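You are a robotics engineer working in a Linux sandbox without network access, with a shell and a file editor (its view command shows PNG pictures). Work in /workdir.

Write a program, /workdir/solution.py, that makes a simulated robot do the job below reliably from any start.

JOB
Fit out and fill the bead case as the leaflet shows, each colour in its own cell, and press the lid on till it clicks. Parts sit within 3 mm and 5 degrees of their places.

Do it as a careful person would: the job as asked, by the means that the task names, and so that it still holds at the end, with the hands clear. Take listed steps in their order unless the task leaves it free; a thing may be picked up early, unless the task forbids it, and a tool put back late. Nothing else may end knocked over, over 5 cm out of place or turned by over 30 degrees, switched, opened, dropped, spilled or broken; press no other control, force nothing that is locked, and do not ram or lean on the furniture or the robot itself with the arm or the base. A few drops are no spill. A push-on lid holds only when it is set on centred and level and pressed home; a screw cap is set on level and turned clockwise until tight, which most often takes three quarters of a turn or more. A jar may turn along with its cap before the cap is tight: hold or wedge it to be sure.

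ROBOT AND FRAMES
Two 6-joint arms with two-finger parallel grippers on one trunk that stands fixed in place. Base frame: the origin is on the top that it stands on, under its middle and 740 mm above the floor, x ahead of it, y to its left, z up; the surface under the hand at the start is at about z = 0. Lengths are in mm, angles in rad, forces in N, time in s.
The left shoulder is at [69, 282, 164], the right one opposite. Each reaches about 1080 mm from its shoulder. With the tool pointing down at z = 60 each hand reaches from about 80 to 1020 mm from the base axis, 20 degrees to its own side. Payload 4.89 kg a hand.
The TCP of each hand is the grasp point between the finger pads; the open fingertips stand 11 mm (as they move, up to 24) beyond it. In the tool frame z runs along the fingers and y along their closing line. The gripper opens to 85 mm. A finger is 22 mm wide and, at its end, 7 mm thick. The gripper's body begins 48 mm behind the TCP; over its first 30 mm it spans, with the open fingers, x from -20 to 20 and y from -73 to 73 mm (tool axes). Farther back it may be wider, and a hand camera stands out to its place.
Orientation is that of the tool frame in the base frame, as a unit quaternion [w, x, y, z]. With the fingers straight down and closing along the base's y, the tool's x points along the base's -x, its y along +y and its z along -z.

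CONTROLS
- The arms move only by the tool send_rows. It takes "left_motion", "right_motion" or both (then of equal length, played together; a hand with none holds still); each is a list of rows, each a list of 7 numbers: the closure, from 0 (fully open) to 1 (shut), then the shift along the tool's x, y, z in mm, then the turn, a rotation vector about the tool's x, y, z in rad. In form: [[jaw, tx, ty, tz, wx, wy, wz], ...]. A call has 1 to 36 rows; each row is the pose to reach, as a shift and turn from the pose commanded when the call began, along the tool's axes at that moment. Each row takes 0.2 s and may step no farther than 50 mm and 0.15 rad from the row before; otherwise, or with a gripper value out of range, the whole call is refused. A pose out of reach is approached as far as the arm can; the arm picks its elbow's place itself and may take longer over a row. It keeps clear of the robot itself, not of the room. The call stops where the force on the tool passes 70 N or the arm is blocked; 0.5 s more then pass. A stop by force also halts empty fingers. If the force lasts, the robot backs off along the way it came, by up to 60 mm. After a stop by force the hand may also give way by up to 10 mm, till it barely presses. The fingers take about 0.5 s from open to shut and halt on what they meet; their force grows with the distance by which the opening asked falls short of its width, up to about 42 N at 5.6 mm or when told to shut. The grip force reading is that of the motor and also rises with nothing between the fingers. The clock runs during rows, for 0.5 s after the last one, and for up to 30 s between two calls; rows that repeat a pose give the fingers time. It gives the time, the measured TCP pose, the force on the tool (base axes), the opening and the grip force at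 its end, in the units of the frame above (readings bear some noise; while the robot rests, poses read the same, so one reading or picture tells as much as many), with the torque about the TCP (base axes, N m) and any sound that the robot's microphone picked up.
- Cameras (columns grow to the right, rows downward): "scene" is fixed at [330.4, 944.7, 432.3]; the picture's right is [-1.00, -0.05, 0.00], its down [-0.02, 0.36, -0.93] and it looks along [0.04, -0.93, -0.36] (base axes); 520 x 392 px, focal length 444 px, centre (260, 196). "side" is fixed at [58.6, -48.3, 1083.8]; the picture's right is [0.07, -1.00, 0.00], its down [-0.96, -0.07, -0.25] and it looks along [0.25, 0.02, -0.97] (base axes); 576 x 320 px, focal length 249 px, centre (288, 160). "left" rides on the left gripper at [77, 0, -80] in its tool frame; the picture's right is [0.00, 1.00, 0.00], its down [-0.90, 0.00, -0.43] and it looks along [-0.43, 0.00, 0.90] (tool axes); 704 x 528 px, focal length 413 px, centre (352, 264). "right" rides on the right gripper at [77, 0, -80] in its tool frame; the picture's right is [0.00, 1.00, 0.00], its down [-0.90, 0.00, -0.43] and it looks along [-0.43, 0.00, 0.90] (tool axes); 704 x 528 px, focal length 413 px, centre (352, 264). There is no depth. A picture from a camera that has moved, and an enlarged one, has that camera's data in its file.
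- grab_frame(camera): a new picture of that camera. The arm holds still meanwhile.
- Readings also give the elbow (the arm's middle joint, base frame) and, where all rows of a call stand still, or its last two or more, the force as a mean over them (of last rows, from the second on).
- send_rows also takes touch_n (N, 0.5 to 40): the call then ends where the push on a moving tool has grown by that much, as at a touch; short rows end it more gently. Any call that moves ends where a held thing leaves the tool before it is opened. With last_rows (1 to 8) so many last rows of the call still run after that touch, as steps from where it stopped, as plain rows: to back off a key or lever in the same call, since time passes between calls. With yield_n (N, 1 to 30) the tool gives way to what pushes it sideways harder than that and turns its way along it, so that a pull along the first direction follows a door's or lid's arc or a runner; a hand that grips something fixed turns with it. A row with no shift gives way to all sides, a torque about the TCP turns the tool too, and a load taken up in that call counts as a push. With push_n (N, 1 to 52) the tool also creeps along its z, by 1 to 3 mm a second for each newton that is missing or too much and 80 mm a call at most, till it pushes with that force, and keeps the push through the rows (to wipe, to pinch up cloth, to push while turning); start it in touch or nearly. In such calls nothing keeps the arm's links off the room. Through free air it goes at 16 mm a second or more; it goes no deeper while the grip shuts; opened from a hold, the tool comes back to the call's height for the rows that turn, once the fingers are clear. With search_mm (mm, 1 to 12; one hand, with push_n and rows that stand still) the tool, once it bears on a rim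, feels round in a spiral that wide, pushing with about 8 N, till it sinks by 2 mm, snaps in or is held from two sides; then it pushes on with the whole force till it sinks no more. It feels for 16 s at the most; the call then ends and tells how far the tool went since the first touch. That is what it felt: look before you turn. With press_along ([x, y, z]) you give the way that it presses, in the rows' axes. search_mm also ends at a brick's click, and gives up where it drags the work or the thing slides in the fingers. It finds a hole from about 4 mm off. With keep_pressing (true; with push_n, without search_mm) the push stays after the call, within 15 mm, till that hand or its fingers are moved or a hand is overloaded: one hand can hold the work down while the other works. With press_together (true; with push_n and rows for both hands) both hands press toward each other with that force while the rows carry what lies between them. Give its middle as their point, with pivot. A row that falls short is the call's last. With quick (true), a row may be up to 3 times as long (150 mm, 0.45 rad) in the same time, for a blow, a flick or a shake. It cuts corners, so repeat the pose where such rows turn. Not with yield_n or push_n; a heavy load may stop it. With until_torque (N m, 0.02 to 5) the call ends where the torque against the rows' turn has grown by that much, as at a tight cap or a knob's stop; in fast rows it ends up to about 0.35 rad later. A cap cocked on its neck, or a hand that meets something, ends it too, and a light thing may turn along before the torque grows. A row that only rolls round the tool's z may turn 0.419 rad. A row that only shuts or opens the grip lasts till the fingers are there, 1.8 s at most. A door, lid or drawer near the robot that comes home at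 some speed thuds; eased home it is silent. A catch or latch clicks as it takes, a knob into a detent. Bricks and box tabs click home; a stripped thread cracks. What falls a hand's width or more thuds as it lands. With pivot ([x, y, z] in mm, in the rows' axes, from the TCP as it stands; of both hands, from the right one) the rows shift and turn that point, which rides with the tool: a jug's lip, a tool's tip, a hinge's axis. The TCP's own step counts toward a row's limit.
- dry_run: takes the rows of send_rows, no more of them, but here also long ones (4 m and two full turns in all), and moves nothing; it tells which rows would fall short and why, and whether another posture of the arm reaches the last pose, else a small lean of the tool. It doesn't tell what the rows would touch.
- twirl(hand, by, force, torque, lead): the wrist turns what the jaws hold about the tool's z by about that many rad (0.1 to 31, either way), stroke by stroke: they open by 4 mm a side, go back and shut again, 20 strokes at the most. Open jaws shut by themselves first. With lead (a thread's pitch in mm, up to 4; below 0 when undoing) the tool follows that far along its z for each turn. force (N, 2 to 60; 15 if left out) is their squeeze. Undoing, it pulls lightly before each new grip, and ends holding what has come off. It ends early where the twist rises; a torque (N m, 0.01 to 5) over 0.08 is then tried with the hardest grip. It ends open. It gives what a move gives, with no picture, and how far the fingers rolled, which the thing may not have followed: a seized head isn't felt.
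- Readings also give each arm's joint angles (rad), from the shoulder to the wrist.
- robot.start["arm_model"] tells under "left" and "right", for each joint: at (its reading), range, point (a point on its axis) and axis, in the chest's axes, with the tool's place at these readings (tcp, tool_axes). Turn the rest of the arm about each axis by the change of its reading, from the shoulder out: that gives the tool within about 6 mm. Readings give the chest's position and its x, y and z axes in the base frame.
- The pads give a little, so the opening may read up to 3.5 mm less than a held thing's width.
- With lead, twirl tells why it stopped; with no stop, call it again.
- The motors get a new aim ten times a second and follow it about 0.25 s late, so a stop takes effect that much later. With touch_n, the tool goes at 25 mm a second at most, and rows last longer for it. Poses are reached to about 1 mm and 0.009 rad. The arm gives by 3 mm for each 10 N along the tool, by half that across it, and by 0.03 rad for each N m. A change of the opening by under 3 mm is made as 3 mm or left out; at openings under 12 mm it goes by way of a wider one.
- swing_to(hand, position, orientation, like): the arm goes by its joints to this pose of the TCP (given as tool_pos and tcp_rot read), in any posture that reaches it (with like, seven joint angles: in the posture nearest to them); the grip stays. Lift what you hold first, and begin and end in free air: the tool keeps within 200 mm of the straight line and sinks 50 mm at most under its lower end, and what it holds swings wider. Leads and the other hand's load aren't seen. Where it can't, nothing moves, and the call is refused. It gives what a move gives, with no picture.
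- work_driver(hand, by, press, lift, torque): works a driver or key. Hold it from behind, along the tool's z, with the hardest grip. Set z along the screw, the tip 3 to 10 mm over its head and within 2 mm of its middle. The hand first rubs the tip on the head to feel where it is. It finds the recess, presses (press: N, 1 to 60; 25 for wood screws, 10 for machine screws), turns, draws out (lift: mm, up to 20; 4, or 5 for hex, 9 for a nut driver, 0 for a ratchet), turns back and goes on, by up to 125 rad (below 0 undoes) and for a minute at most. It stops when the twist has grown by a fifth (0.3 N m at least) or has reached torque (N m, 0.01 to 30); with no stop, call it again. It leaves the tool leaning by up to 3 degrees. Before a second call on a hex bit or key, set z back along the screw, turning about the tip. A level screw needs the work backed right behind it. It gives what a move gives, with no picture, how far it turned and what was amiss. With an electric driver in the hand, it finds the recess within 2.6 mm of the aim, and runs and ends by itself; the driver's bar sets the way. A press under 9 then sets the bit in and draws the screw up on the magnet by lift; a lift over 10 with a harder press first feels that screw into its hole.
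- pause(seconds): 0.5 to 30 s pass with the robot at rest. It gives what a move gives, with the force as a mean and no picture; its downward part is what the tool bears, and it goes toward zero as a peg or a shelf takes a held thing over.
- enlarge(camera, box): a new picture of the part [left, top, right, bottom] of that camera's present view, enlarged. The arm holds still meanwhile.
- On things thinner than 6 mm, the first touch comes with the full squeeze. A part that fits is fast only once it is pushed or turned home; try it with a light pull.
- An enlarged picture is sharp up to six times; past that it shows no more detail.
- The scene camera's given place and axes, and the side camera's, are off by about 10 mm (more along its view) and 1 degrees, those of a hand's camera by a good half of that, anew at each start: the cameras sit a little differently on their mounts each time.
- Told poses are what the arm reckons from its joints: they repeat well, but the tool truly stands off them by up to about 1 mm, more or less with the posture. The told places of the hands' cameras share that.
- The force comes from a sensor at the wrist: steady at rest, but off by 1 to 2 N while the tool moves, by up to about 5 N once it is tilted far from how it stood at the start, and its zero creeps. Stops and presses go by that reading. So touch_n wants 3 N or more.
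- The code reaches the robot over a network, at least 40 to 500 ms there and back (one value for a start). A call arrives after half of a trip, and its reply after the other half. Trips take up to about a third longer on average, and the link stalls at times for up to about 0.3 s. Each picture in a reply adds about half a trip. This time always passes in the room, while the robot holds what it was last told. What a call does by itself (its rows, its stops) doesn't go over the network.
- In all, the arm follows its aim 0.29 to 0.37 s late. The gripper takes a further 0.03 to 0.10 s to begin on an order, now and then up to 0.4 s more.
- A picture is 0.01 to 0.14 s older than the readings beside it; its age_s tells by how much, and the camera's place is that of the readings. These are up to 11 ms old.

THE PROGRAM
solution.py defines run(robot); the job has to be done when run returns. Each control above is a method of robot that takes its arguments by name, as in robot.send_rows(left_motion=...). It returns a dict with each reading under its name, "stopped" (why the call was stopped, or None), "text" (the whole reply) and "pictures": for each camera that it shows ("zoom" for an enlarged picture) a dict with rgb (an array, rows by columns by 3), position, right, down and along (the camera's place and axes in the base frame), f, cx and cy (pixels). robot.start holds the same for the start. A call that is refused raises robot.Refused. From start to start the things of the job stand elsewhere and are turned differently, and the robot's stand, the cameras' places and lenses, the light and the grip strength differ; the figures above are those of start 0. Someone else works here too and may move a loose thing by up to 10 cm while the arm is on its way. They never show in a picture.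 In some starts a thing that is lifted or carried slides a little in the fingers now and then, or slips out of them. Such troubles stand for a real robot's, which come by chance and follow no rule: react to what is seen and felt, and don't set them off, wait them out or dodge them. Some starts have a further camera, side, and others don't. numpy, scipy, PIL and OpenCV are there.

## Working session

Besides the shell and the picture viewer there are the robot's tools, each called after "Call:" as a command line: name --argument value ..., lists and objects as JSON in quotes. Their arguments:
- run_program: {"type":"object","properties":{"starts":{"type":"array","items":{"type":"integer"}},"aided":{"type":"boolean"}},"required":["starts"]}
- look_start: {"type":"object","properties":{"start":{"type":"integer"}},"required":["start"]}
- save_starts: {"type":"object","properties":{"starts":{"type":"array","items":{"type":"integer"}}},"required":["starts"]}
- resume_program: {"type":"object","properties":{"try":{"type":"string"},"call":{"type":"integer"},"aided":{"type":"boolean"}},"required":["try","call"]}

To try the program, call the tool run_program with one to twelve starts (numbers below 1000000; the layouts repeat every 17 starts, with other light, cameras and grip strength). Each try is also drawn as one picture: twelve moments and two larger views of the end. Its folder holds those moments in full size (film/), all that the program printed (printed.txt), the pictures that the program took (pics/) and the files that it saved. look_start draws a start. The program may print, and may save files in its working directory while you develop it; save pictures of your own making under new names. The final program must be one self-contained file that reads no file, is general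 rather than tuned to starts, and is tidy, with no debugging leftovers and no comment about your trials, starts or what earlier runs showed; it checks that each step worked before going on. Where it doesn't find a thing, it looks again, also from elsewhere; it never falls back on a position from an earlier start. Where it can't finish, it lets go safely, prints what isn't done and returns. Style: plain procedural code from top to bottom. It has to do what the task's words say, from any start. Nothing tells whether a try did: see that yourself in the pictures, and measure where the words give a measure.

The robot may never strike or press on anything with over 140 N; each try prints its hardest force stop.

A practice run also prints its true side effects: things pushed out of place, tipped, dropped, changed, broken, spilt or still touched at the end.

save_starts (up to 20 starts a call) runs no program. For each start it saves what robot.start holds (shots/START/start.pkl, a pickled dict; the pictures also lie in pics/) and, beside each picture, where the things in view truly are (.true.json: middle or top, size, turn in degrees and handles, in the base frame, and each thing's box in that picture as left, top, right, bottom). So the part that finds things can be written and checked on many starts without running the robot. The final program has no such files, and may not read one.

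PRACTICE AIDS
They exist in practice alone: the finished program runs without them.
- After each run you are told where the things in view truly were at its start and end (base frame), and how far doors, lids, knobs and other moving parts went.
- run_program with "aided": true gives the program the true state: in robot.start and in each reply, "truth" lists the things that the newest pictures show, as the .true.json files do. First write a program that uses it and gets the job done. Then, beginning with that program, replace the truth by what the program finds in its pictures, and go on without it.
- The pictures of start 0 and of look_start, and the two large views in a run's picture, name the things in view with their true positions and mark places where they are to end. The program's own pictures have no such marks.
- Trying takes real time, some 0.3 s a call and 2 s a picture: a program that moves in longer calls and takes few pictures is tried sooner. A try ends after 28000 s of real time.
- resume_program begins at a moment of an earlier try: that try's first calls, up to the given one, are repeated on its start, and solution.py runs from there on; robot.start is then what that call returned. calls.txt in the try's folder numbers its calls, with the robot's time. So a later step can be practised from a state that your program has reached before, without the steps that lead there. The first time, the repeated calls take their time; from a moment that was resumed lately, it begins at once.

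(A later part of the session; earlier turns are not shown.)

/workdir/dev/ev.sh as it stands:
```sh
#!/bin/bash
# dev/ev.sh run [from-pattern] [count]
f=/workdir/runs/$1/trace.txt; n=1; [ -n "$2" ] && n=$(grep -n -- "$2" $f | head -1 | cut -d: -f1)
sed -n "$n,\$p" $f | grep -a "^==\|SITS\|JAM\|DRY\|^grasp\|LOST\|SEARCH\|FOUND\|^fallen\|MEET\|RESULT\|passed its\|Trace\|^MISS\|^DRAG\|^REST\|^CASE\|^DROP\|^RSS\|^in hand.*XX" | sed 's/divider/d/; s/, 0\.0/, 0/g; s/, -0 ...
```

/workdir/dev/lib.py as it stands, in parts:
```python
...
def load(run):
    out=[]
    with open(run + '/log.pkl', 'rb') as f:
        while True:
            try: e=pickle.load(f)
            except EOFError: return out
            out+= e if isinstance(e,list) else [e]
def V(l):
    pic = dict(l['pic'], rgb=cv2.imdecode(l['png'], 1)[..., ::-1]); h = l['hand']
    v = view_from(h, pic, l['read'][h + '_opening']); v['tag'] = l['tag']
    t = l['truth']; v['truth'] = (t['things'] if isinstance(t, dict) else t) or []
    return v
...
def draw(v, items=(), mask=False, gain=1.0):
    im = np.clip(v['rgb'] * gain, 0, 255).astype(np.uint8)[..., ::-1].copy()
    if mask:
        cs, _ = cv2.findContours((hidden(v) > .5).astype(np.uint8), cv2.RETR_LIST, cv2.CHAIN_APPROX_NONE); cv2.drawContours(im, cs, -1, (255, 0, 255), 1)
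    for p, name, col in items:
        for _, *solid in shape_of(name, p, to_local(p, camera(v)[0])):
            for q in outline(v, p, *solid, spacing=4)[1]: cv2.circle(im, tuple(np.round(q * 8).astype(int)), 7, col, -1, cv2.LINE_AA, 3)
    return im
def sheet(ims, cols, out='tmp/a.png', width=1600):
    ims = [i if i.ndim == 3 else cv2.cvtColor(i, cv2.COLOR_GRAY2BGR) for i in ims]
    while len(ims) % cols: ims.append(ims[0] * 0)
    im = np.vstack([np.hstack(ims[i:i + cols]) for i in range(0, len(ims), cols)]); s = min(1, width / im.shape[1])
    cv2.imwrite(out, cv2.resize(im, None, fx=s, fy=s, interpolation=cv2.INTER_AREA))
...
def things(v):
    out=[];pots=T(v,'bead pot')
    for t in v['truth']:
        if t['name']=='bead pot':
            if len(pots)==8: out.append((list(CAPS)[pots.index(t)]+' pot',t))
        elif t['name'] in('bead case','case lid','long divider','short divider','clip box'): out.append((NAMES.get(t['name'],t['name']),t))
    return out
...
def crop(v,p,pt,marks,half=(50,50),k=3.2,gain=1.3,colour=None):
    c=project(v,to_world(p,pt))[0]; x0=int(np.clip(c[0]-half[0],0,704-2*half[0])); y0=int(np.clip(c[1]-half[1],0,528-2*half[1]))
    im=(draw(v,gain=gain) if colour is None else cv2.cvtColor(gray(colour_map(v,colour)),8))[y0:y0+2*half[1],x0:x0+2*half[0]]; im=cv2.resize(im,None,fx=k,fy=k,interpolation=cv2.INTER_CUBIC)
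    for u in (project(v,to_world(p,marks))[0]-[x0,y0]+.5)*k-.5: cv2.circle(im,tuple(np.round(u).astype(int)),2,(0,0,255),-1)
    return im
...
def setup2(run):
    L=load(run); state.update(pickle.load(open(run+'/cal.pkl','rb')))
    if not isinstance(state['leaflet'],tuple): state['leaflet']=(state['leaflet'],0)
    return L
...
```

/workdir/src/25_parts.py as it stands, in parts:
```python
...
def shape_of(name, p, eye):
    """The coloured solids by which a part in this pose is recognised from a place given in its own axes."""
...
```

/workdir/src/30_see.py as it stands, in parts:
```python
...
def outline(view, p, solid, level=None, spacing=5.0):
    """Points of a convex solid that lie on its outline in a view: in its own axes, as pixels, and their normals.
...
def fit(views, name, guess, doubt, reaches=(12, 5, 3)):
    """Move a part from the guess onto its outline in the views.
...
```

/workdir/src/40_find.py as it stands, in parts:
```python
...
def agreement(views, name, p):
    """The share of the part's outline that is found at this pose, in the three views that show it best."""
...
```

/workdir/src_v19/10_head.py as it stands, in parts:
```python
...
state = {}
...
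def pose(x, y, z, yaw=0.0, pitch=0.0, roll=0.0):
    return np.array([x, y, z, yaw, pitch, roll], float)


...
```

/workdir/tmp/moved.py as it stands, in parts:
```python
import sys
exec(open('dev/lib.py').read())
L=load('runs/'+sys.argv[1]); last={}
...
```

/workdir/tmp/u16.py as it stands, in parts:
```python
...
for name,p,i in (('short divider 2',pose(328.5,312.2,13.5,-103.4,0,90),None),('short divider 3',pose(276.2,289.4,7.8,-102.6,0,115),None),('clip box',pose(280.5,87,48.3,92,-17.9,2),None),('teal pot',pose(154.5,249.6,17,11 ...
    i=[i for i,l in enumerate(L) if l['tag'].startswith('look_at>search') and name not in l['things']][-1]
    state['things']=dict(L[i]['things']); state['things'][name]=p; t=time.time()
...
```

```bash
cd /workdir && cat > tmp/show.py <<'E'
import sys
exec(open('dev/lib.py').read())
L=setup2('runs/'+sys.argv[1]); ims=[]
for k in sys.argv[2:]:
    l=L[int(k)]; v=V(l); im=draw(v,[(p,n,(0,255,0)) for n,p in l['things'].items() if 'pot' not in n],gain=1.1)
    cv2.putText(im,k+' '+l['tag'][:30],(5,25),0,0.8,(0,0,255),2); ims.append(im)
sheet(ims,3 if len(ims)>4 else 2,width=1500)
E
python tmp/show.py 021_start29 80 83 85 87 90 100
```

```text
(no output)
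```

View /workdir/tmp/a.png

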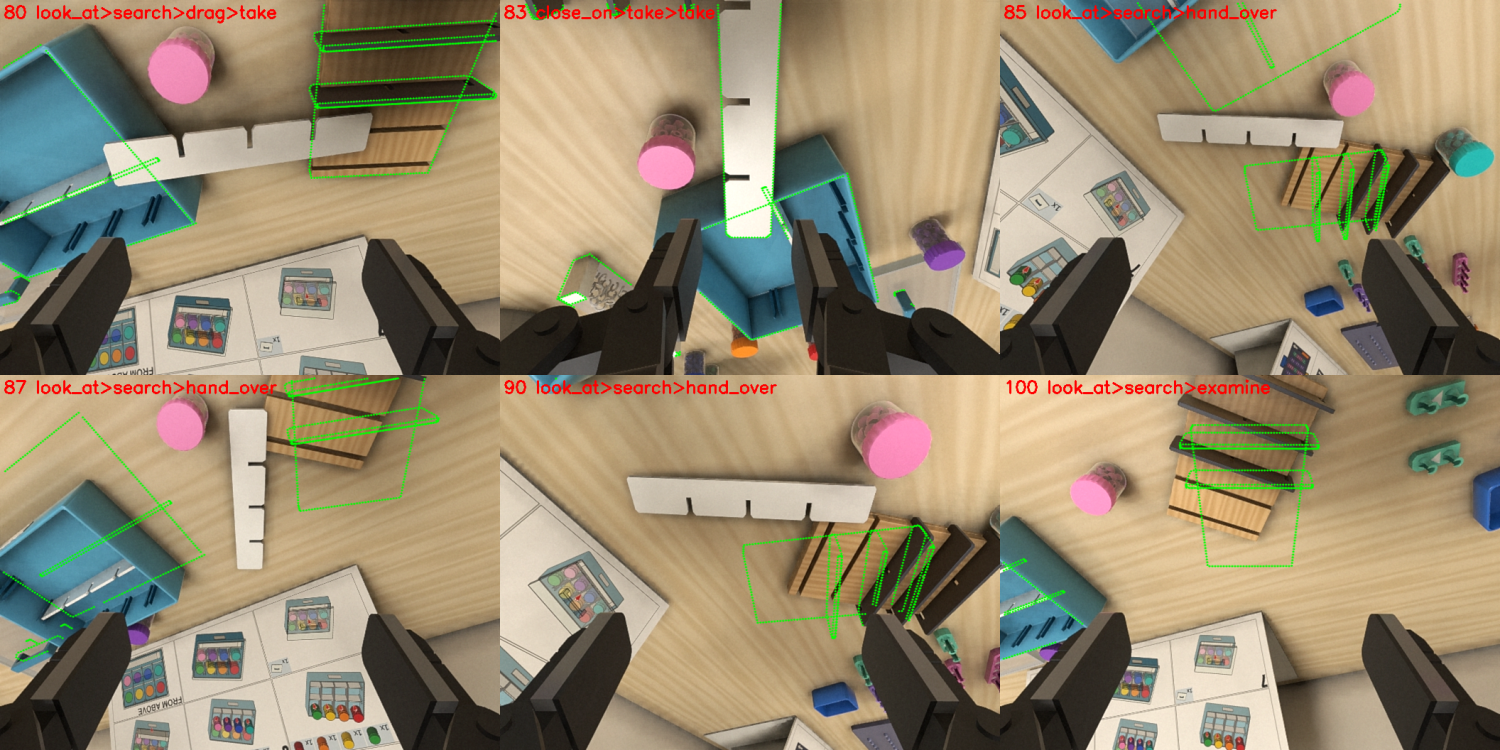

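```bash
cd /workdir && for r in runs/02[01]_*; do echo $r; awk '/^grasp/{g=$0; use=($0 ~ /hand over/); k=0} use && /^ +[0-9]+\.[0-9] [lr] /{buf[++k]=$0; if ($0 ~ /as much as was asked/ && !t) {t=k}} use && t && k==t+3 {print g; for(i=t;i<=k;i++) print substr(buf[i],1,150); use=0; t=0}' $r/trace.txt | sed 's/divider/d/; s/, -\?0\.0/, 0/g; s/stopped in row.*hand)://' ; done | cut -c1-135 | head -90
```

```text
runs/020_start17
grasp short d 1 left hand over 44 [414.9, 236.0, 29.2, -75.0, 11.6, 2.2]
    497.4 r [306.1, 137.7, 40.3, 179.8, 0, 0] err [1.0, 0.8, 2.4] F [0.3, -0.4, -0.2] op 2.9 37.7  the force on the
    498.9 r [306.1, 137.7, 42.6, 179.8, 0, 0] err [1.0, 0.7, 0.1] F [0.1, -0.4, -0.4] op 14.1 0.1
    500.5 r [306.1, 137.7, 54.6, 179.8, 0, 0] err [0.6, 0.5, 0.1] F [0.1, -0.3, -1.1] op 14.1 0.1
    501.7 r [306.1, 137.7, 99.6, 179.8, 0, 0] err [0.6, 0.5, 0.6] F [0.0, -0.1, -1.4] op 14.1 0.1
runs/020_start18
grasp short d 3 left hand over 44 [311.8, 209.7, 24.0, -32.1, 0, 0]
    753.8 l [311.8, 209.9, 20.0, -32.1, 0, 0] err [0.1, 0.3, 2.1] F [0.7, -0.2, 0.3] op 44.0 0.1  the force on the t
    754.8 l [311.8, 209.9, 24.2, -32.1, 0, 0] err [0.1, 0.1, 0] F [0.3, 0.1, -0.5] op 44.0 0.0
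    756.5 l [311.8, 209.9, 24.2, -32.1, 0, 0] err [0.0, 0.2, 0.4] F [0.4, -0.5, -0.5] op 30.0 41.3
    757.7 l [311.8, 209.9, 36.2, -32.1, 0, 0] err [0.0, 0.3, -0.1] F [0.8, -0.3, -1.2] op 30.0 41.4
runs/020_start20
runs/020_start21
grasp short d 1 left hand over 44 [377.7, 213.8, 29.4, -110.1, 11.2, -4.7]
    558.8 r [326.3, 127.2, 40.3, -0.5, 0, 0] err [-0.2, 0.7, 17.7] F [0.6, 0.1, -0.5] op 2.7 38.1  the force on th
    560.8 r [326.3, 127.2, 99.8, -0.5, 0, 0] err [-0.4, 0.3, 0.5] F [0.1, 0.1, -0.3] op 2.7 37.9
    562.5 r [306.0, 126.6, 103.8, -0.3, 0, 0] err [-0.3, 0.1, 0.4] F [0.9, 0.3, -0.2] op 2.7 37.4
    564.3 r [324.7, 127.1, 99.8, -0.3, 0, 0] err [-0.1, 0.3, 0.4] F [0.1, 0, 0] op 2.7 37.9
grasp short d 2 left hand over 44 [395.3, 274.5, 41.9, 61.2, -10.0, 7.1]
    701.6 l [394.9, 275.1, 38.0, 60.9, -10.0, 7.1] err [-0.3, -0.2, 0.8] F [0.7, 0, 1.5] op 44.1 0.0  the force on the
    702.8 l [395.0, 274.4, 41.0, 60.9, -10.0, 7.1] err [-0.3, -0.4, -0.2] F [0.1, 0.5, 0.6] op 44.1 0.2
    704.6 l [395.0, 274.4, 41.0, 60.9, -10.0, 7.1] err [-0.3, -0.4, -0.2] F [0.1, 0.3, 1.0] op 30.0 42.5
    705.9 l [395.0, 274.4, 53.0, 60.9, -10.0, 7.1] err [-0.5, -0.3, -0.4] F [-0.3, -0.3, 0.3] op 30.0 42.7
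grasp short d 3 left hand over 44 [281.5, 264.2, 24.0, -51.1, 0, 0]
    895.8 l [281.5, 264.1, 20.0, -51.2, 0, 0] err [0.5, -0.1, 2.2] F [0.8, -0.9, 1.0] op 43.5 0.1  the force on the 
    897.0 l [281.5, 264.1, 24.5, -51.2, 0, 0] err [0.2, -0.1, -0.3] F [0.3, -0.5, 0.3] op 43.5 0.1
    898.7 l [281.5, 264.1, 24.5, -51.2, 0, 0] err [0.3, -0.1, -0.1] F [0.4, -0.8, 1.0] op 30.0 42.6
    900.1 l [281.5, 264.1, 36.5, -51.2, 0, 0] err [0.5, -0.2, -0.1] F [0.3, -0.1, 0] op 30.0 42.8
runs/021_start19
runs/021_start27
grasp long d 2 left hand over 44 [265.5, 190.3, 24.0, -32.0, 0, 0]
    463.4 l [266.0, 190.3, 20.0, -32.0, 0, 0] err [0.4, -0.6, 2.0] F [0.2, -0.3, 1.2] op 44.3 0.0  the force on the
    464.3 l [266.0, 190.3, 24.2, -32.0, 0, 0] err [0.4, -0.5, -0.3] F [0.3, -0.2, 0.5] op 44.3 0.0
    465.8 l [266.0, 190.3, 24.2, -32.0, 0, 0] err [0.9, -0.1, 2.8] F [0.7, -0.3, 0.3] op 0.0 20.4 stops so far: 1, the hardest at 70 N 
    467.5 l [266.9, 190.2, 27.0, -32.2, 0, -0.5] err [0.0, -0.1, 0.2] F [0.8, -0.4, 0.5] op 44.1 0.0 stops so far: 1, the hardest at 70
runs/021_start28
grasp long d 1 left hand over 36 [411.2, 73.4, 25.4, -86.0, 7.8, -0.7]
    367.0 l [411.4, 74.7, 21.4, -85.9, 7.8, -0.7] err [0.5, -1.5, 15.5] F [0.2, -0.2, 1.7] op 36.4 0.1  the force on the 
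    367.9 l [411.8, 72.3, 39.1, -85.9, 7.8, -0.7] err [-0.1, -0.1, -0.3] F [0.0, -0.4, 0.2] op 36.4 0.0
    369.5 l [412.4, 68.3, 89.8, -85.9, 7.8, -0.7] err [-0.7, 0.3, -0.6] F [-0.2, -0.3, -0.3] op 36.4 0.2
    373.8 l [465.4, 158.5, 211.5, -175.9, -15.0, 0] err [-0.3, -0.2, -0.2] F [-0.6, 0.9, 0.1] op 85.2 0.0
grasp long d 1 right hand over 36 [410.5, 73.1, 25.3, 94.0, -7.8, -0.8]
    434.9 r [411.0, 75.7, 21.1, 94.0, -7.8, -0.8] err [0.2, -2.3, 16.9] F [0.8, -0.5, 0.9] op 36.0 0.0  the force on the
    435.8 r [410.9, 73.1, 40.2, 94.0, -7.8, -0.8] err [0.4, 0.2, 0] F [0.8, -0.6, 0.3] op 36.0 0.1
    437.3 r [410.8, 69.1, 89.8, 94.0, -7.8, -0.8] err [-0.1, -0.4, 0] F [0.8, 0.5, 0.3] op 36.0 0.0
    438.9 r [410.8, 69.1, 200.0, 94.0, -7.8, -0.8] err [-0.1, -0.4, 0] F [0.6, 0.1, 0.8] op 36.0 0.1
runs/021_start29
grasp long d 1 left hand over 44 [443.8, 156.5, 24.0, -114.6, 0, 0]
    285.8 l [443.9, 156.6, 20.0, -114.7, 0, 0] err [0.3, 0.3, 1.9] F [0.0, 0.5, 0.8] op 44.4 0.2  the force on the 
    286.9 l [443.9, 156.6, 24.2, -114.7, 0, 0] err [0.4, 0.2, -0.2] F [0.4, -0.1, 0.1] op 44.4 0.0
    288.6 l [443.9, 156.6, 24.2, -114.7, 0, 0] err [0.5, 0.1, 0] F [0.3, 0, 1.0] op 30.0 30.4
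    289.8 l [443.9, 156.6, 36.2, -114.7, 0, 0] err [0.1, 0.4, -0.4] F [-0.1, 0, -0.4] op 30.0 29.7
grasp long d 1 left hand over 44 [430.5, 151.6, 24.0, 55.2, 0, 0]
    373.9 l [431.1, 152.1, 20.0, 55.3, 0, 0] err [0.0, -0.3, 2.1] F [-0.3, 0.4, 0.4] op 44.4 0.4  the force on the t
    374.9 l [431.1, 152.1, 24.2, 55.3, 0, 0] err [-0.2, 0.1, -0.5] F [-0.3, 0.2, -0.4] op 44.4 0.2
    376.6 l [431.1, 152.1, 24.2, 55.3, 0, 0] err [-0.1, 0.1, -0.2] F [-0.6, 0.4, 0.8] op 30.0 29.8
    377.8 l [431.1, 152.1, 36.2, 55.3, 0, 0] err [-0.2, 0, -0.3] F [-0.3, 0, -0.8] op 30.0 29.8
grasp long d 1 left hand over 44 [416.2, 153.6, 24.0, 32.8, 0, 0]
    458.3 l [416.8, 154.0, 20.0, 32.8, 0, 0] err [0.5, 0.5, 1.9] F [-0.8, 0, 0.7] op 44.8 0.3  the force on the to
    459.4 l [416.8, 154.0, 24.2, 32.8, 0, 0] err [0.4, 0.5, -0.2] F [-0.1, -0.5, -0.3] op 44.8 0.0
    461.1 l [416.8, 154.0, 24.2, 32.8, 0, 0] err [0.3, 0.5, -0.1] F [-0.6, -0.3, 0.2] op 30.0 29.5
    462.3 l [416.8, 154.0, 36.2, 32.8, 0, 0] err [0.1, 0.6, -0.4] F [-0.7, 0.1, -0.6] op 30.0 29.8
grasp long d 2 left hand over 36 [349.2, 124.0, 63.2, -114.8, -14.2, 6.8]
    711.0 r [184.7, 88.5, 108.9, -25.0, 0, 45.0] err [-2.9, -8.7, 8.7] F [1.5, 2.0, 0.4] op 23.7 0.0  the force on the
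    712.5 r [181.0, 80.5, 117.7, -25.0, 0, 45.0] err [0.5, -0.2, 0.2] F [1.8, 1.9, 0.3] op 23.7 0.0
    714.1 r [148.9, 11.6, 193.7, -25.0, 0, 45.0] err [0.3, -0.2, -0.5] F [2.2, 2.5, -0.2] op 23.7 0.1
    715.2 r [148.9, 11.6, 200.0, -25.0, 0, 45.0] err [0.1, -0.6, 0.6] F [1.9, 2.5, -0.2] op 23.7 0.1
grasp long d 2 left hand over 44 [367.2, 159.0, 29.7, -29.4, 4.7, 1.7]
    982.4 r [343.3, -76.5, 40.3, 92.5, 0, 0] err [0.2, 0.4, 3.5] F [-0.1, 0, 0.9] op 3.0 25.1  the force on the 
    984.0 r [343.3, -76.5, 43.7, 92.5, 0, 0] err [0.1, 0.4, 0.1] F [0.0, 0, 0.4] op 14.1 0.0
    985.8 r [343.3, -76.5, 55.7, 92.5, 0, 0] err [0.1, 0, -0.3] F [0.0, -0.3, -0.3] op 14.1 0.1
    987.0 r [343.3, -76.5, 100.7, 92.5, 0, 0] err [-0.4, 0.4, 0.5] F [0.2, -0.4, -0.2] op 14.1 0.0
runs/021_start30
grasp short d 3 left hand over 44 [379.7, 145.2, 28.2, -84.8, 10.3, 0.7]
    706.3 r [353.7, -84.7, 40.3, 178.2, 0, 0] err [0.1, 0.6, 2.6] F [-0.6, 0.1, 0.7] op 2.8 32.4  the force on the
    707.9 r [353.7, -84.7, 42.9, 178.2, 0, 0] err [0.1, 0.6, -0.1] F [-0.5, 0.3, 0] op 14.0 0.0
    709.5 r [353.7, -84.7, 54.9, 178.2, 0, 0] err [-0.4, -0.1, -0.2] F [-0.8, -0.5, -0.7] op 14.0 0.0
    710.7 r [353.7, -84.7, 99.9, 178.2, 0, 0] err [-0.5, -0.1, 0.5] F [-1.0, 0.5, -0.3] op 14.0 0.1
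runs/021_start31
grasp short d 1 left hand over 44 [219.3, 163.6, 24.0, -14.1, 0, 0]
    534.1 l [219.2, 163.5, 20.0, -14.1, 0, 0] err [0.2, 0.3, 1.6] F [0.3, -0.2, 1.2] op 44.4 0.2  the force on the t
    535.2 l [219.2, 163.5, 23.9, -14.1, 0, 0] err [0.3, 0.1, 0] F [0.6, -0.4, 0.3] op 44.8 0.1
    536.8 l [219.2, 163.5, 23.9, -14.1, 0, 0] err [0.4, 0.1, 0.2] F [0.0, -0.8, 1.2] op 30.0 32.1
    538.1 l [219.2, 163.5, 35.9, -14.1, 0, 0] err [0.1, 0.2, 0.3] F [0.1, -0.8, -0.2] op 30.0 32.0
runs/021_start32
grasp long d 2 left hand over 44 [341.9, 49.3, 79.1, -98.5, -11.3, -2.7]
    305.6 r [303.3, -22.5, 40.3, 89.1, 0, 0] err [0.3, 0.9, 2.8] F [0.0, -0.8, 1.2] op 2.9 23.1  the force on the 
    307.2 r [303.3, -22.5, 43.2, 89.1, 0, 0] err [0.3, 0.9, -0.1] F [0.0, -0.9, 0.5] op 14.0 0.1
    308.8 r [303.3, -22.5, 55.2, 89.1, 0, 0] err [0.3, 0.9, -0.5] F [-0.3, -0.3, -0.1] op 14.0 0.0
```

```bash
cd /workdir && for r in 28 32 27; do echo "#### $r"; W=125 dev/ev.sh 021_start$r "" 400 | grep -v "^fallen\|^DRY" | tail -22; done
```

```text
#### 28
grasp long d 2 left put in 24 [424.1, 160.8, 42.8, 93.0, 0, 0]
DROP [424.0, 162.5, 124.8, 92.9, 0, 0]
LOST long d 2 [424.0, 162.5, 124.8, 92.9, 0, 0]
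SEARCH long d 2 [421.9, 202.5, 101.0, 92.9, 0, 0]
FOUND long d 2 [421.0, 201.5, 19.0, 93.0, 0, 0] | true [0.4, -1.0, 0] yaw -0.0 tilt 0
grasp long d 2 left put in 24 [423.1, 161.6, 42.8, 93.0, 0, 0]
SITS long d 2 [0.0, 0.2, -1.1, 0, 0, 0] 0.87 | true [1.3, 0.5, 0] yaw 0.0 tilt 0
== long d 1
SEARCH long d 1 [406.5, 153.2, 13.5, -87.2, 7.9, 88.4]
FOUND long d 1 [405.4, 153.5, 13.6, 94.0, -7.8, -89.3] | true [-0.6, -1.6, -0.6] yaw 0.0 tilt 90
grasp long d 1 left hand over 36 [411.2, 73.4, 25.4, -86.0, 7.8, -0.7]
SEARCH long d 1 [405.5, 154.2, 13.6, 94.1, -7.8, -89.3]
FOUND long d 1 [405.3, 153.3, 13.5, 94.0, -7.8, -90.8] | true [-0.4, -1.7, -0.5] yaw 0.0 tilt 90
grasp long d 1 right hand over 36 [410.5, 73.1, 25.3, 94.0, -7.8, -0.8]
SEARCH long d 1 [405.6, 155.3, 13.3, 94.0, -7.8, -90.8]
FOUND long d 1 [405.5, 153.3, 13.4, 94.0, -7.8, -89.4] | true [-0.4, -1.5, -0.4] yaw 0.0 tilt 90
== long d 1
SEARCH long d 1 [405.5, 153.3, 13.4, 94.0, -7.8, -89.4]
FOUND long d 1 [405.4, 153.5, 13.3, 94.0, -7.7, -89.0] | true [-0.6, -1.5, -0.3] yaw -0.0 tilt 90
RESULT long d 1 False
RESULT long d 2 True
RSS 330 CPU 46.73
#### 32
DROP [430.2, 196.6, 125.3, -81.3, 0, 0]
LOST long d 1 [430.2, 196.6, 125.3, -81.3, 0, 0]
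SEARCH long d 1 [431.6, 187.7, 101.5, 98.7, 0, 0]
FOUND long d 1 [471.8, 214.2, 1.5, 99.9, 0, 90.0] | true [-1.1, 1.0, 0.5] yaw 0.1 tilt 90
== long d 2
grasp long d 2 left put in 24 [409.4, 215.6, 42.8, -79.9, 0, 0]
DROP [330.8, 67.8, 127.8, -88.1, 0, 0]
LOST long d 2 [330.8, 67.8, 127.8, -88.1, 0, 0]
SEARCH long d 2 [331.1, 58.8, 104.0, 91.9, 0, 0]
FOUND long d 2 [352.0, 121.7, 46.8, 81.5, 11.3, -87.3] | true [-0.8, 0.8, 0.2] yaw -0.5 tilt 87
grasp long d 2 left hand over 44 [341.9, 49.3, 79.1, -98.5, -11.3, -2.7]
MEET [250.0, 150.0, 92.0, 155.0, 0, -45.0] [325.9, 128.1, 104.2, -25.0, 0, -45.0] [234.7, 138.5, 108.9, -25.0, 0, 45.0]
SITS long d 2 [-1.0, 0.2, -1.0, 0.1, 0.1, 0] 0.9 | true [-0.4, -0.4, 0] yaw 0.0 tilt 0
== long d 1
SEARCH long d 1 [471.8, 214.5, 1.5, 99.9, 0, 90.0]
FOUND long d 1 [471.9, 214.1, 1.5, 99.9, 0, 90.0] | true [-0.9, 1.1, 0.5] yaw 0.1 tilt 90
== long d 1
SEARCH long d 1 [471.9, 214.1, 1.5, 99.9, 0, 90.0]
FOUND long d 1 [471.9, 214.2, 1.5, 99.9, 0, 90.0] | true [-1.0, 1.1, 0.5] yaw 0.1 tilt 90
RESULT long d 1 False
RESULT long d 2 True
RSS 331 CPU 39.1
#### 27
FOUND long d 2 [283.3, 165.5, 2.8, 153.5, -0.1, -83.2] | true [-0.4, -0.7, -0.8] yaw -0.5 tilt 90
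DRAG long d 2 left [283.3, 165.5, 27.6, -26.5, 0, 0] [276.3, 172.6, 27.6, -26.5, 0, 0]
SEARCH long d 2 [276.3, 172.6, 2.8, 153.5, -0.1, -83.2]
FOUND long d 2 [279.0, 171.1, 2.4, 153.6, -0.2, -83.4] | true [-0.5, -1.3, -0.4] yaw -0.6 tilt 90
DRAG long d 2 left [279.0, 171.1, 27.2, -26.4, 0, 0] [287.7, 166.1, 27.2, -26.4, 0, 0]
SEARCH long d 2 [287.7, 166.1, 2.4, 153.6, -0.2, -83.4]
FOUND long d 2 [282.0, 169.2, 2.7, 153.5, -0.1, -82.8] | true [-0.5, -1.2, -0.7] yaw -0.5 tilt 90
DRAG long d 2 left [282.0, 169.2, 27.5, -26.5, 0, 0] [291.7, 166.6, 27.5, -26.5, 0, 0]
SEARCH long d 2 [291.7, 166.6, 2.7, 153.5, -0.1, -82.8]
FOUND long d 2 [284.3, 168.8, 3.1, 153.5, -0.1, -82.8] | true [-0.0, -1.4, -1.1] yaw 0.5 tilt 90
DRAG long d 2 left [284.3, 168.8, 27.9, -26.5, 0, 0] [275.7, 163.8, 27.9, -26.5, 0, 0]
SEARCH long d 2 [275.7, 163.8, 3.1, 153.5, -0.1, -82.8]
FOUND long d 2 [278.9, 165.1, 2.5, 153.5, 0, -83.4] | true [-0.6, -1.3, -0.5] yaw -0.5 tilt 90
DRAG long d 2 left [278.9, 165.1, 27.3, -26.5, 0, 0] [288.9, 165.1, 27.3, -26.5, 0, 0]
SEARCH long d 2 [288.9, 165.1, 2.5, 153.5, 0, -83.4]
FOUND long d 2 [287.8, 165.1, 2.9, 153.5, 0, -83.0] | true [-0.7, -1.3, -0.9] yaw 0.5 tilt 90
DRAG long d 2 left [287.8, 165.1, 27.7, -26.5, 0, 0] [278.2, 167.7, 27.7, -26.5, 0, 0]
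SEARCH long d 2 [278.2, 167.7, 2.9, 153.5, 0, -83.0]
FOUND long d 2 [281.0, 166.4, 3.2, 153.6, -0.1, -82.6] | true [-0.6, -0.9, -1.2] yaw 0.4 tilt 90
RESULT long d 1 True
RESULT long d 2 False
RSS 330 CPU 129.53
```

```bash
cd /workdir && cat > tmp/show2.py <<'E'
import sys
exec(open('dev/lib.py').read())
ims=[]
for a in sys.argv[1:]:
    r,ks=a.split(':'); L=setup2('runs/'+r)
    for k in ks.split(','):
        l=L[int(k)]; v=V(l); im=draw(v,[(p,n,(0,255,0)) for n,p in l['things'].items() if 'pot' not in n],gain=1.1)
        cv2.putText(im,r[4:]+' '+k+' '+l['tag'][:22],(5,25),0,0.8,(0,0,255),2); ims.append(im)
sheet(ims,3 if len(ims)>4 else 2,width=1400)
E
python tmp/show2.py 021_start28:-1,-3,-6 021_start32:-1,-3,-6
```

```text
(no output)
```

View /workdir/tmp/a.png

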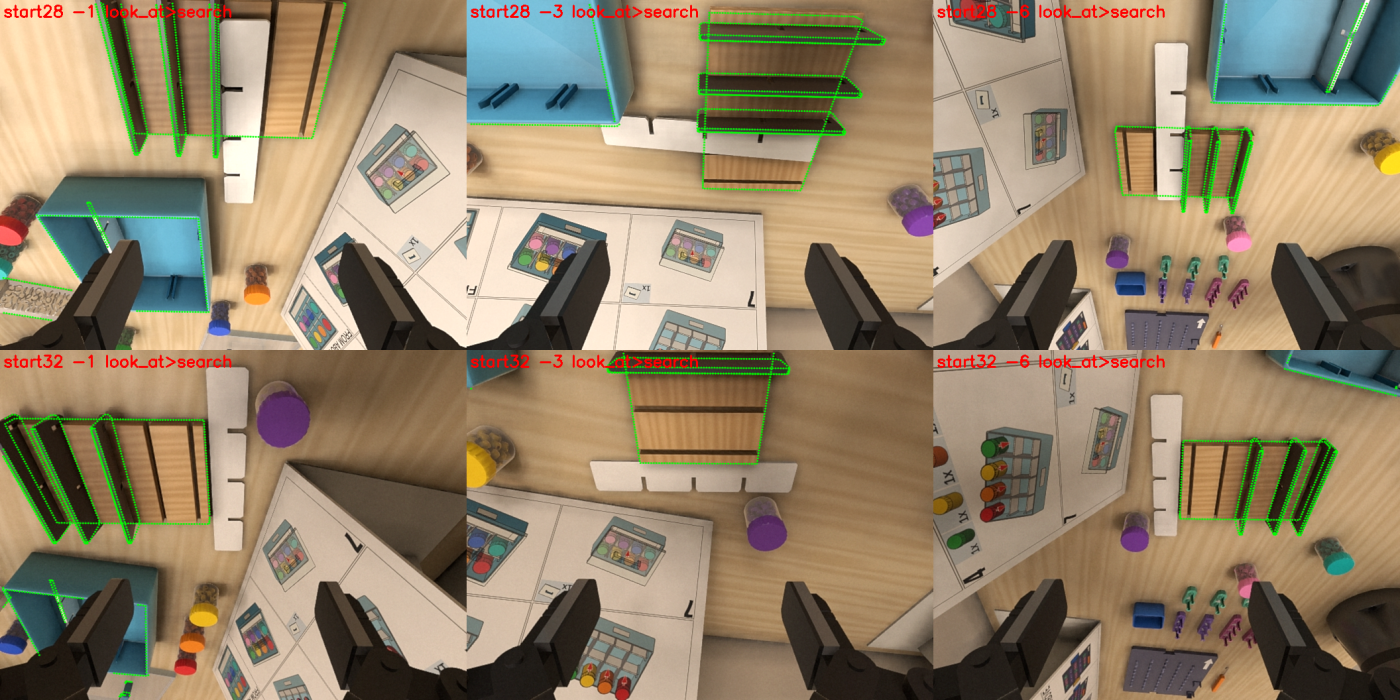

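```bash
cd /workdir && W=140 dev/ev.sh 021_start31 "== blue pot" 400 | grep -v "^DRY" | head -40; echo; W=140 dev/ev.sh 021_start29 "== yellow pot" 400 | grep -v "^DRY" | sed -n 5,50p
```

```text
== blue pot
grasp blue pot right put in 52 [37.3, -130.7, 56.7, 29.8, 0, 0]
DROP [61.9, -114.8, 143.1, 35.4, 0, 0]
LOST blue pot [61.9, -114.8, 143.1, 35.4, 0, 0]
SEARCH blue pot [61.9, -114.8, 107.4, 5.4, 0, 0]
fallen blue pot 0.21 [-26.6, -161.9, 16.9, 5.0, 36.9, 11.6]
fallen blue pot 0.35 [-39.5, -192.0, 28.6, 57.2, 41.8, -11.1]
fallen blue pot 0.48 [-36.8, -180.8, 0.5, 0.9, 37.9, 0.2]
== purple pot
grasp purple pot left put in 52 [98.5, 125.9, 56.7, -32.1, 0, 0]
DROP [98.4, 125.9, 118.2, -32.1, 0, 0]
LOST purple pot [98.4, 125.9, 118.2, -32.1, 0, 0]
SEARCH purple pot [98.4, 125.9, 82.5, -2.1, 0, 0]
fallen purple pot 0.98 [100.8, 128.6, 21.3, 3.3, -1.1, 1.4]
fallen purple pot 0.98 [101.1, 127.8, 21.2, 115.4, 2.7, -1.5]
FOUND purple pot [100.5, 128.3, 21.0, 0, 0, 0] | true [0.5, -0.3, 0] yaw 69.0 tilt 0
grasp purple pot left put in 52 [100.5, 128.3, 56.7, -30.0, 0, 0]
SITS purple pot [0.2, 0, 0.7, 0, 0, 0] 0.98 | true [0.1, 0.6, 0] yaw -80.0 tilt 0
== pink pot
grasp pink pot right put in 52 [483.7, -23.6, 56.7, 30.1, 0, 0]
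DROP [432.7, -33.9, 143.7, 43.9, 0, 0]
LOST pink pot [432.7, -33.9, 143.7, 43.9, 0, 0]
SEARCH pink pot [432.7, -33.9, 108.0, 13.9, 0, 0]
fallen pink pot 0.4 [498.1, -25.2, 21.8, -136.9, 82.7, -131.4]
fallen pink pot 0.46 [504.7, -16.1, 4.2, -119.3, 48.6, 1.3]
fallen pink pot 0.5 [504.3, -16.3, 3.6, -120.0, 47.5, -0.6]
== blue pot
SEARCH blue pot None
fallen blue pot 0.31 [-40.1, -193.1, 40.5, 57.9, 74.2, 0.6]
fallen blue pot 0.33 [-39.7, -192.2, 28.5, 53.4, 43.7, -12.7]
fallen blue pot 0.34 [-41.6, -180.7, 33.1, 3.4, 38.5, 4.8]
== pink pot
SEARCH pink pot None
fallen pink pot 0.46 [504.6, -16.3, 3.6, -120.1, 47.5, 0.3]
fallen pink pot 0.46 [503.7, -36.9, 15.5, 108.6, 77.8, -11.3]
fallen pink pot 0.49 [504.5, -16.4, 3.9, -118.5, 48.5, 1.2]
== blue pot
SEARCH blue pot None
fallen blue pot 0.36 [-32.6, -191.9, 9.9, 62.8, 67.1, 3.9]
fallen blue pot 0.46 [-32.3, -188.9, 0, 59.8, 36.6, -0.7]

SEARCH yellow pot [152.5, 162.3, 107.0, 0, 0, 0]
fallen yellow pot 1.0 [40.7, 263.6, 18.9, -6.0, 87.3, -149.1]
fallen yellow pot 0.67 [40.2, 263.8, 19.7, 6.5, -12.2, -12.0]
FOUND yellow pot [33.3, 269.3, 48.3, -38.6, 162.9, 0] | true [-20.6, -0.2, -31.3] yaw -86.4 tilt 88
grasp yellow pot left set down 52 [27.4, 265.2, 68.6, -86.9, 34.9, 18.0]
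SEARCH yellow pot [33.3, 269.3, 48.3, -38.6, 162.9, 0]
fallen yellow pot 1.0 [41.1, 263.7, 18.9, -95.9, 87.3, 120.2]
fallen yellow pot 0.73 [40.1, 264.1, 19.2, 6.6, -12.9, -13.3]
fallen yellow pot 1.0 [43.3, 261.9, 22.5, 38.9, 85.0, -105.2]
FOUND yellow pot [18.2, 280.3, 21.0, -36.7, 90.0, 0] | true [-2.0, 0.6, -4.0] yaw -88.3 tilt 88
grasp yellow pot left set down 52 [37.7, 265.8, 26.8, -36.7, 55.0, 0]
REST yellow pot [260.0, 40.0, 21.0, -30.0, 0, 0] [255.0, 42.9, 45.3, -30.0, -35.0, 0]
grasp yellow pot left put in 52 [260.0, 40.0, 56.7, -30.0, 0, 0]
SEARCH yellow pot [264.7, 36.3, 21.0, -30.0, 0, 0]
fallen yellow pot 1.0 [264.4, 36.3, 21.4, 0.4, 0.7, 0.7]
fallen yellow pot 1.0 [264.6, 36.4, 21.2, 0, 0.5, 0.5]
FOUND yellow pot [264.8, 36.3, 21.0, 180.0, 0, 0] | true [-1.2, -0.7, 0] yaw -90.0 tilt 0
grasp yellow pot left put in 52 [264.8, 36.3, 56.7, -30.0, 0, 0]
SITS yellow pot [-0.1, -5.3, 0.9, 0, 0, 0] 0.91 | true [0.2, -4.5, 0] yaw -57.0 tilt 0
SITS yellow pot [-0.5, -2.3, 1.0, 0, 0, 0] 0.89 | true [0.1, -1.5, 0] yaw -56.0 tilt 0
SITS yellow pot [-0.5, -1.8, 0.9, 0, 0, 0] 0.89 | true [0.1, -1.5, 0] yaw -56.0 tilt 0
== green pot
grasp green pot right set down 52 [121.2, -258.5, 46.5, -104.4, -20.0, 0]
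REST green pot [280.0, -300.0, 21.0, 15.0, 0, 0] [280.0, -296.5, 46.5, -90.0, -20.0, 0]
DROP [280.0, -296.5, 132.5, -90.0, -20.0, 0]
SEARCH green pot [280.0, -300.0, 107.0, 15.0, 0, 0]
fallen green pot 0.28 [144.3, -289.5, 0.7, -73.8, 40.0, -21.8]
fallen green pot 0.14 [330.3, 382.6, 27.4, 61.7, 49.6, 2.1]
fallen green pot 0.19 [306.4, 389.0, 7.5, 152.7, 74.3, -0.3]
== green pot
SEARCH green pot None
fallen green pot 0.13 [331.2, 395.8, 8.4, 56.0, 39.2, -9.5]
fallen green pot 0.11 [324.5, 406.8, 8.9, -20.2, 57.4, -39.7]
fallen green pot 0.1 [527.6, -26.2, 90.0, -79.0, 77.9, -81.9]
== green pot
SEARCH green pot None
fallen green pot 0.22 [281.1, 417.7, 22.3, -173.1, 80.4, 179.8]
fallen green pot 0.12 [563.6, -42.4, 86.3, -20.1, 66.6, -174.8]
fallen green pot 0.1 [325.5, 408.5, 8.3, -7.7, 54.2, -24.3]
RESULT yellow pot True
RESULT green pot False
== purple pot
== purple pot
SEARCH purple pot [478.6, -73.9, 21.0, -0.4, 0, 0]
fallen purple pot 1.0 [520.9, -78.0, 21.1, 176.3, 3.6, -2.0]
fallen purple pot 0.98 [519.6, -79.2, 21.1, 53.7, 3.9, -0.1]
```

```bash
cd /workdir && cat > tmp/potlook.py <<'E'
import sys
exec(open('dev/lib.py').read())
ims=[]
for r,c,lo,hi in (('021_start31',(-30,-182,21),0,999),('021_start31',(503,-26,17),0,999)):
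    L=setup2('runs/'+r); got=[]
    for i,l in enumerate(L):
        if 'search' not in l['tag']: continue
        t=l['truth']; t=(t['things'] if isinstance(t,dict) else t) or []
        ts=[x for x in t if x['name']=='bead pot' and np.hypot(x['centre'][0]-c[0],x['centre'][1]-c[1])<20]
        if ts and 'look_at' in l['tag']: got.append((i,ts[0]))
    print([g[0] for g in got], got[-1][1])
    for i,t in got[-8:][:6]:
        v=V(L[i]); im=crop(v,pose(*t['centre']),[0,0,0],np.array([[0,0,0.]]),half=(70,70),k=1.7,gain=1.2); cv2.putText(im,str(i),(5,25),0,0.8,(0,0,255),2); ims.append(im)
    while len(ims)%6: ims.append(ims[0]*0)
sheet(ims,6,width=1450)
E
python tmp/potlook.py; grep -a "^leaflet" runs/021_start31/trace.txt
```

```text
[113, 114, 115, 138, 139, 140, 141, 142, 143, 144, 145, 152, 153, 154, 155, 286, 287, 288, 289, 302, 303, 304, 305, 306, 307, 308, 309, 316, 317, 318, 319, 320, 321, 322, 323] {'name': 'bead pot', 'centre': [-30.0, -182.0, 21.0], 'size': [34.0, 34.0, 42.0], 'yaw': -55.0, 'tilt': 180, 'foot_top_z': [0.0, 42.0]}
[24, 25, 26, 27, 28, 29, 30, 31, 39, 40, 41, 42, 43, 44, 45, 46, 56, 57, 58, 59, 60, 61, 62, 63, 64, 65, 66, 67, 68, 69, 70, 71, 81, 82, 83, 84, 85, 86, 87, 88, 98, 99, 100, 101, 102, 103, 104, 105, 113, 114, 115, 138, 139, 140, 141, 142, 143, 144, 145, 152, 153, 154, 155, 286, 287, 288, 289, 302, 303, 304, 305, 306, 307, 308, 309, 316, 317, 318, 319, 320, 321, 322, 323] {'name': 'bead pot', 'centre': [503.0, -26.0, 17.0], 'size': [34.0, 34.0, 42.0], 'yaw': -88.0, 'tilt': 88, 'foot_top_z': [-4.0, 38.0]}
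leaflet (533, 0)
```

View /workdir/tmp/a.png

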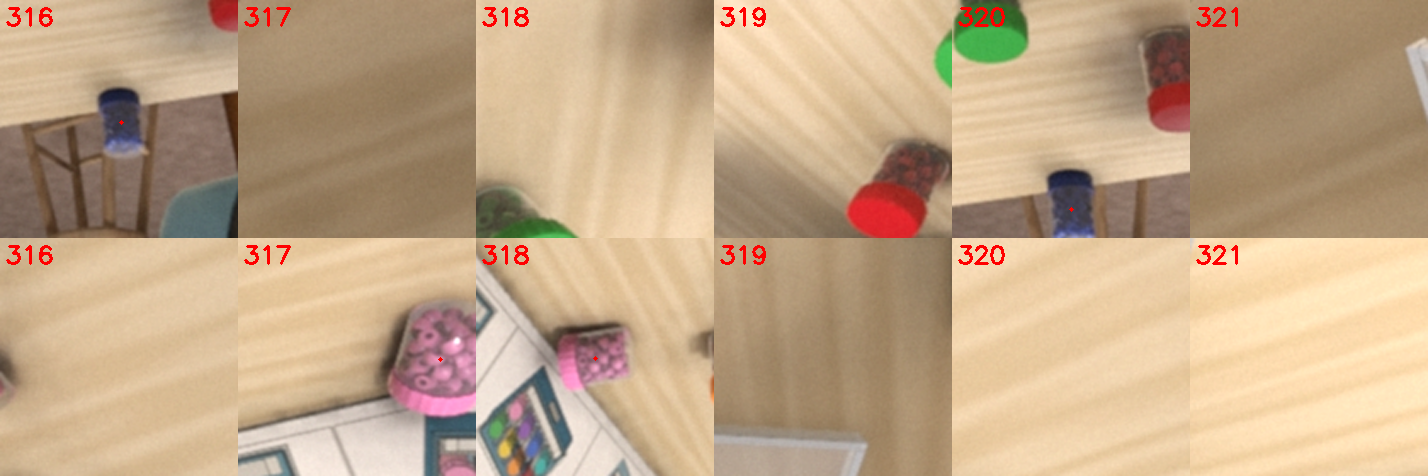

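```bash
cd /workdir && grep -an "fallen pink\|pic .*search" runs/021_start31/trace.txt | grep -a -B8 "fallen pink" | sed -n 1,40p | cut -c1-100 | tr '\n' ';' | sed 's/look_at>search//g; s/  pic//g' | cut -c1-1200; cat > tmp/pink.py <<'E'
exec(open('dev/lib.py').read())
L=setup2('runs/021_start31')
idx=[int(a) for a in sys.argv[1:]]
vs=[V(L[i]) for i in idx]; state['things']={}
true=pose(503,-26,17,0,90)
best=[]
for yaw in range(-180,180,10):
    p,s=fit(vs,'pink pot',pose(503,-26,17,yaw,90),(3,3,1,5,2,0),(9,5,3)); best.append((agreement(vs,'pink pot',p),p))
best.sort(key=lambda e:-e[0]); print(best[:3])
p=best[0][1]
ims=[]
for v in vs:
    pts=np.vstack([outline(v,p,shape_of('pink pot',p,0)[0][1])[0],[[0,0,0]]])
    ims.append(crop(v,p,[0,0,0],pts,half=(60,60),k=2.5,gain=1.2))
for v in vs: ims.append(crop(v,p,[0,0,0],np.zeros((1,3)),half=(60,60),k=2.5,colour='pink'))
sheet(ims,len(vs))
E
```

```text
754: 142 >recover>take>take left;757: 143 >recover>take>take left;759: 144 >recover>take>take left;762: 145 >recover>take>take left;822: 152 >recover>put_in right;825: 153 >recover>put_in right;827: 154 >recover>put_in right;830: 155 >recover>put_in right;833:fallen pink pot 0.4 [498.1, -25.2, 21.8, -136.9, 82.7, -131.4];--;844: 158 look_from>survey>search>recover>put_in left;846: 159 look_from>survey>search>recover>put_in left;848: 160 look_from>survey>search>recover>put_in left;852: 161 look_from>survey>search>recover>put_in right;854: 162 look_from>survey>search>recover>put_in right;856: 163 look_from>survey>search>recover>put_in right;858: 164 look_from>survey>search>recover>put_in right;860: 165 look_from>survey>search>recover>put_in right;861:fallen pink pot 0.46 [504.7, -16.1, 4.2, -119.3, 48.6, 1.3];--;874: 168 look_from>survey>search>recover>put_in left;876: 169 look_from>survey>search>recover>put_in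 left;878: 170 look_from>survey>search>recover>put_in left;882: 171 look_from>survey>search>recover>put_in right;884: 172 look_from>survey>search>recover>put_in right;886: 173 look_from>survey>search>recover>put_in right;888: 174 look_from>survey>search>recover>put_in right;890
```

```bash
cd /workdir && python tmp/pink.py 152 153 154 155
```

```text
[(0.6354679802955665, array([502.15, -24.62,  17.5 ,  -8.63,  89.37,   0.  ])), (0.618095238095238, array([501.97, -25.71,  17.39,  -3.78,  88.65,   0.  ])), (0.6166666666666667, array([502.04, -25.2 ,  17.46,  -6.03,  88.92,   0.  ]))]
```

View /workdir/tmp/a.png

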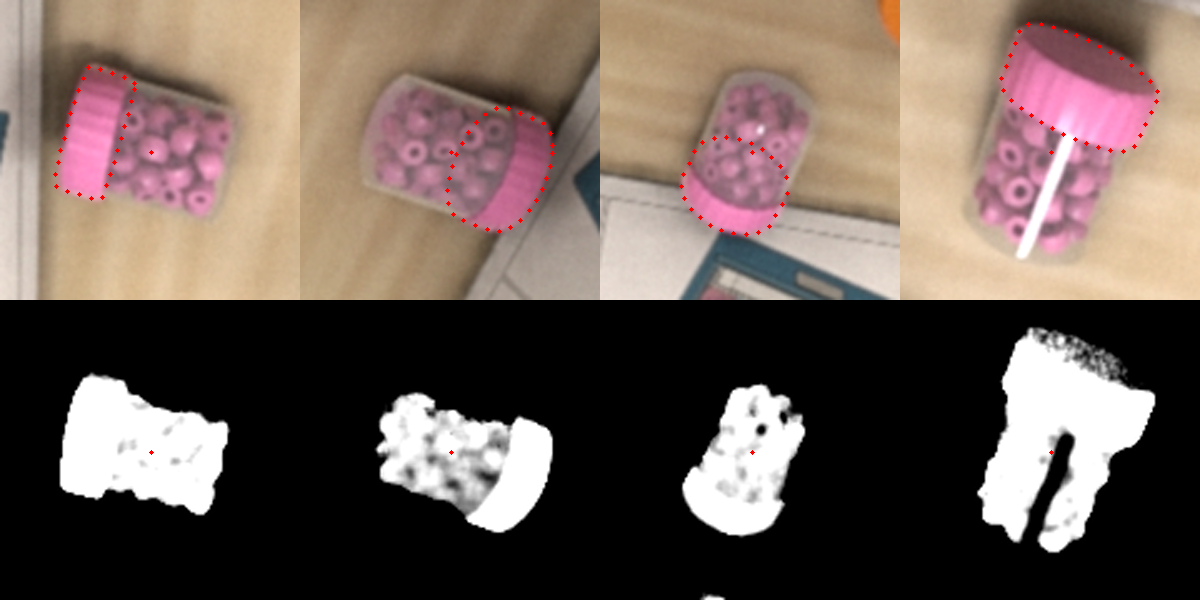

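```bash
cd /workdir && cat > tmp/pots.py <<'E'
exec(open('dev/lib.py').read())
L=load('runs/'+sys.argv[1]); seen={}
for i,l in enumerate(L):
    t=l['truth']; t=(t['things'] if isinstance(t,dict) else t) or []
    for x in t:
        if x['name']=='bead pot':
            k=tuple(int(round(c/12)) for c in x['centre']); seen.setdefault(k,[x['centre'],x['tilt'],i,i]); seen[k][3]=i
for v in sorted(seen.values(),key=lambda v:v[2]): print(v)
print(len(L), [ (x['name'],x['centre'],x['size']) for x in t if x['name'] not in ('bead pot','long divider','short divider')])
E
python tmp/pots.py 021_start29; grep -an "DROP \[280" -A12 runs/021_start29/trace.txt | cut -c1-130 | head -8; ls runs/021_start29
```

```text
[[315.0, -222.0, 21.0], 0, 0, 119]
[[235.0, -140.0, 21.0], 0, 0, 390]
[[118.0, 203.0, 21.0], 0, 0, 220]
[[121.0, -262.0, 21.0], 0, 0, 257]
[[227.0, 258.0, 21.0], 0, 0, 119]
[[129.0, -199.0, 21.0], 0, 0, 390]
[[477.0, -73.0, 21.0], 0, 0, 201]
[[305.0, 140.0, 21.0], 0, 0, 390]
[[315.0, -224.0, 21.0], 0, 120, 390]
[[224.0, 257.0, 21.0], 0, 120, 390]
[[491.0, -75.0, 21.0], 0, 202, 205]
[[500.0, -77.0, 21.0], 0, 206, 209]
[[510.0, -79.0, 21.0], 0, 210, 214]
[[522.0, -78.0, 21.0], 0, 215, 253]
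[[17.0, 282.0, 17.0], 88, 221, 240]
[[266.0, 37.0, 21.0], 0, 241, 251]
[[466.0, -58.0, 88.0], 10, 252, 252]
[[466.0, -76.0, 25.0], 0, 253, 390]
[[521.0, -79.0, 21.0], 0, 254, 254]
[[522.0, -79.0, 21.0], 0, 255, 351]
[[152.0, -296.0, 21.0], 180, 258, 390]
[[418.0, -93.0, 86.0], 0, 352, 352]
[[419.0, -74.0, 25.0], 0, 353, 390]
391 [('bead case', [428.0, -52.0, 26.0], [186.0, 143.0, 52.0]), ('clip box', [374.0, -50.0, 24.0], [166.0, 20.0, 40.0]), ('case lid', [428.0, -52.0, 63.0], [193.0, 149.0, 38.0])]
1528:DROP [280.0, -296.5, 132.5, -90.0, -20.0, 0.0]
1529-    2376.4 r [280.0, -296.5, 132.5, -90.0, -20.0, 0.0] err [-0.2, -0.8, 0.2] F [-0.2, -0.7, 0.9] op 43.3 0.0
1530-    2378.2 r [280.0, -286.3, 172.7, -90.0, -20.0, 0.0] err [-0.5, -1.2, 0.7] F [-0.3, -1.1, 0.6] op 43.3 0.1
1531-SEARCH green pot [280.0, -300.0, 107.0, 15.0, 0.0, 0.0]
1532-    2383.6 r [292.1, -342.1, 202.9, 61.7, -16.1, 0.0] err [-0.2, -1.6, 0.4] F [0.8, -0.1, 0.3] op 85.1 0.0
1533-    2385.8 r [295.5, -358.0, 211.5, 105.0, -15.0, 0.0] err [-0.3, -1.5, 0.3] F [1.0, 0.8, 0.8] op 85.1 0.0
1534-  pic 258 look_at>search right
1535-    2391.4 r [268.3, -256.5, 211.5, -52.5, -15.0, 0.0] err [-0.4, -1.5, 0.5] F [-0.1, -1.6, 0.8] op 85.1 0.1
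cal.pkl
calls.txt
film
film.png
log.pkl
pics
printed.txt
solution.py
trace.txt
```

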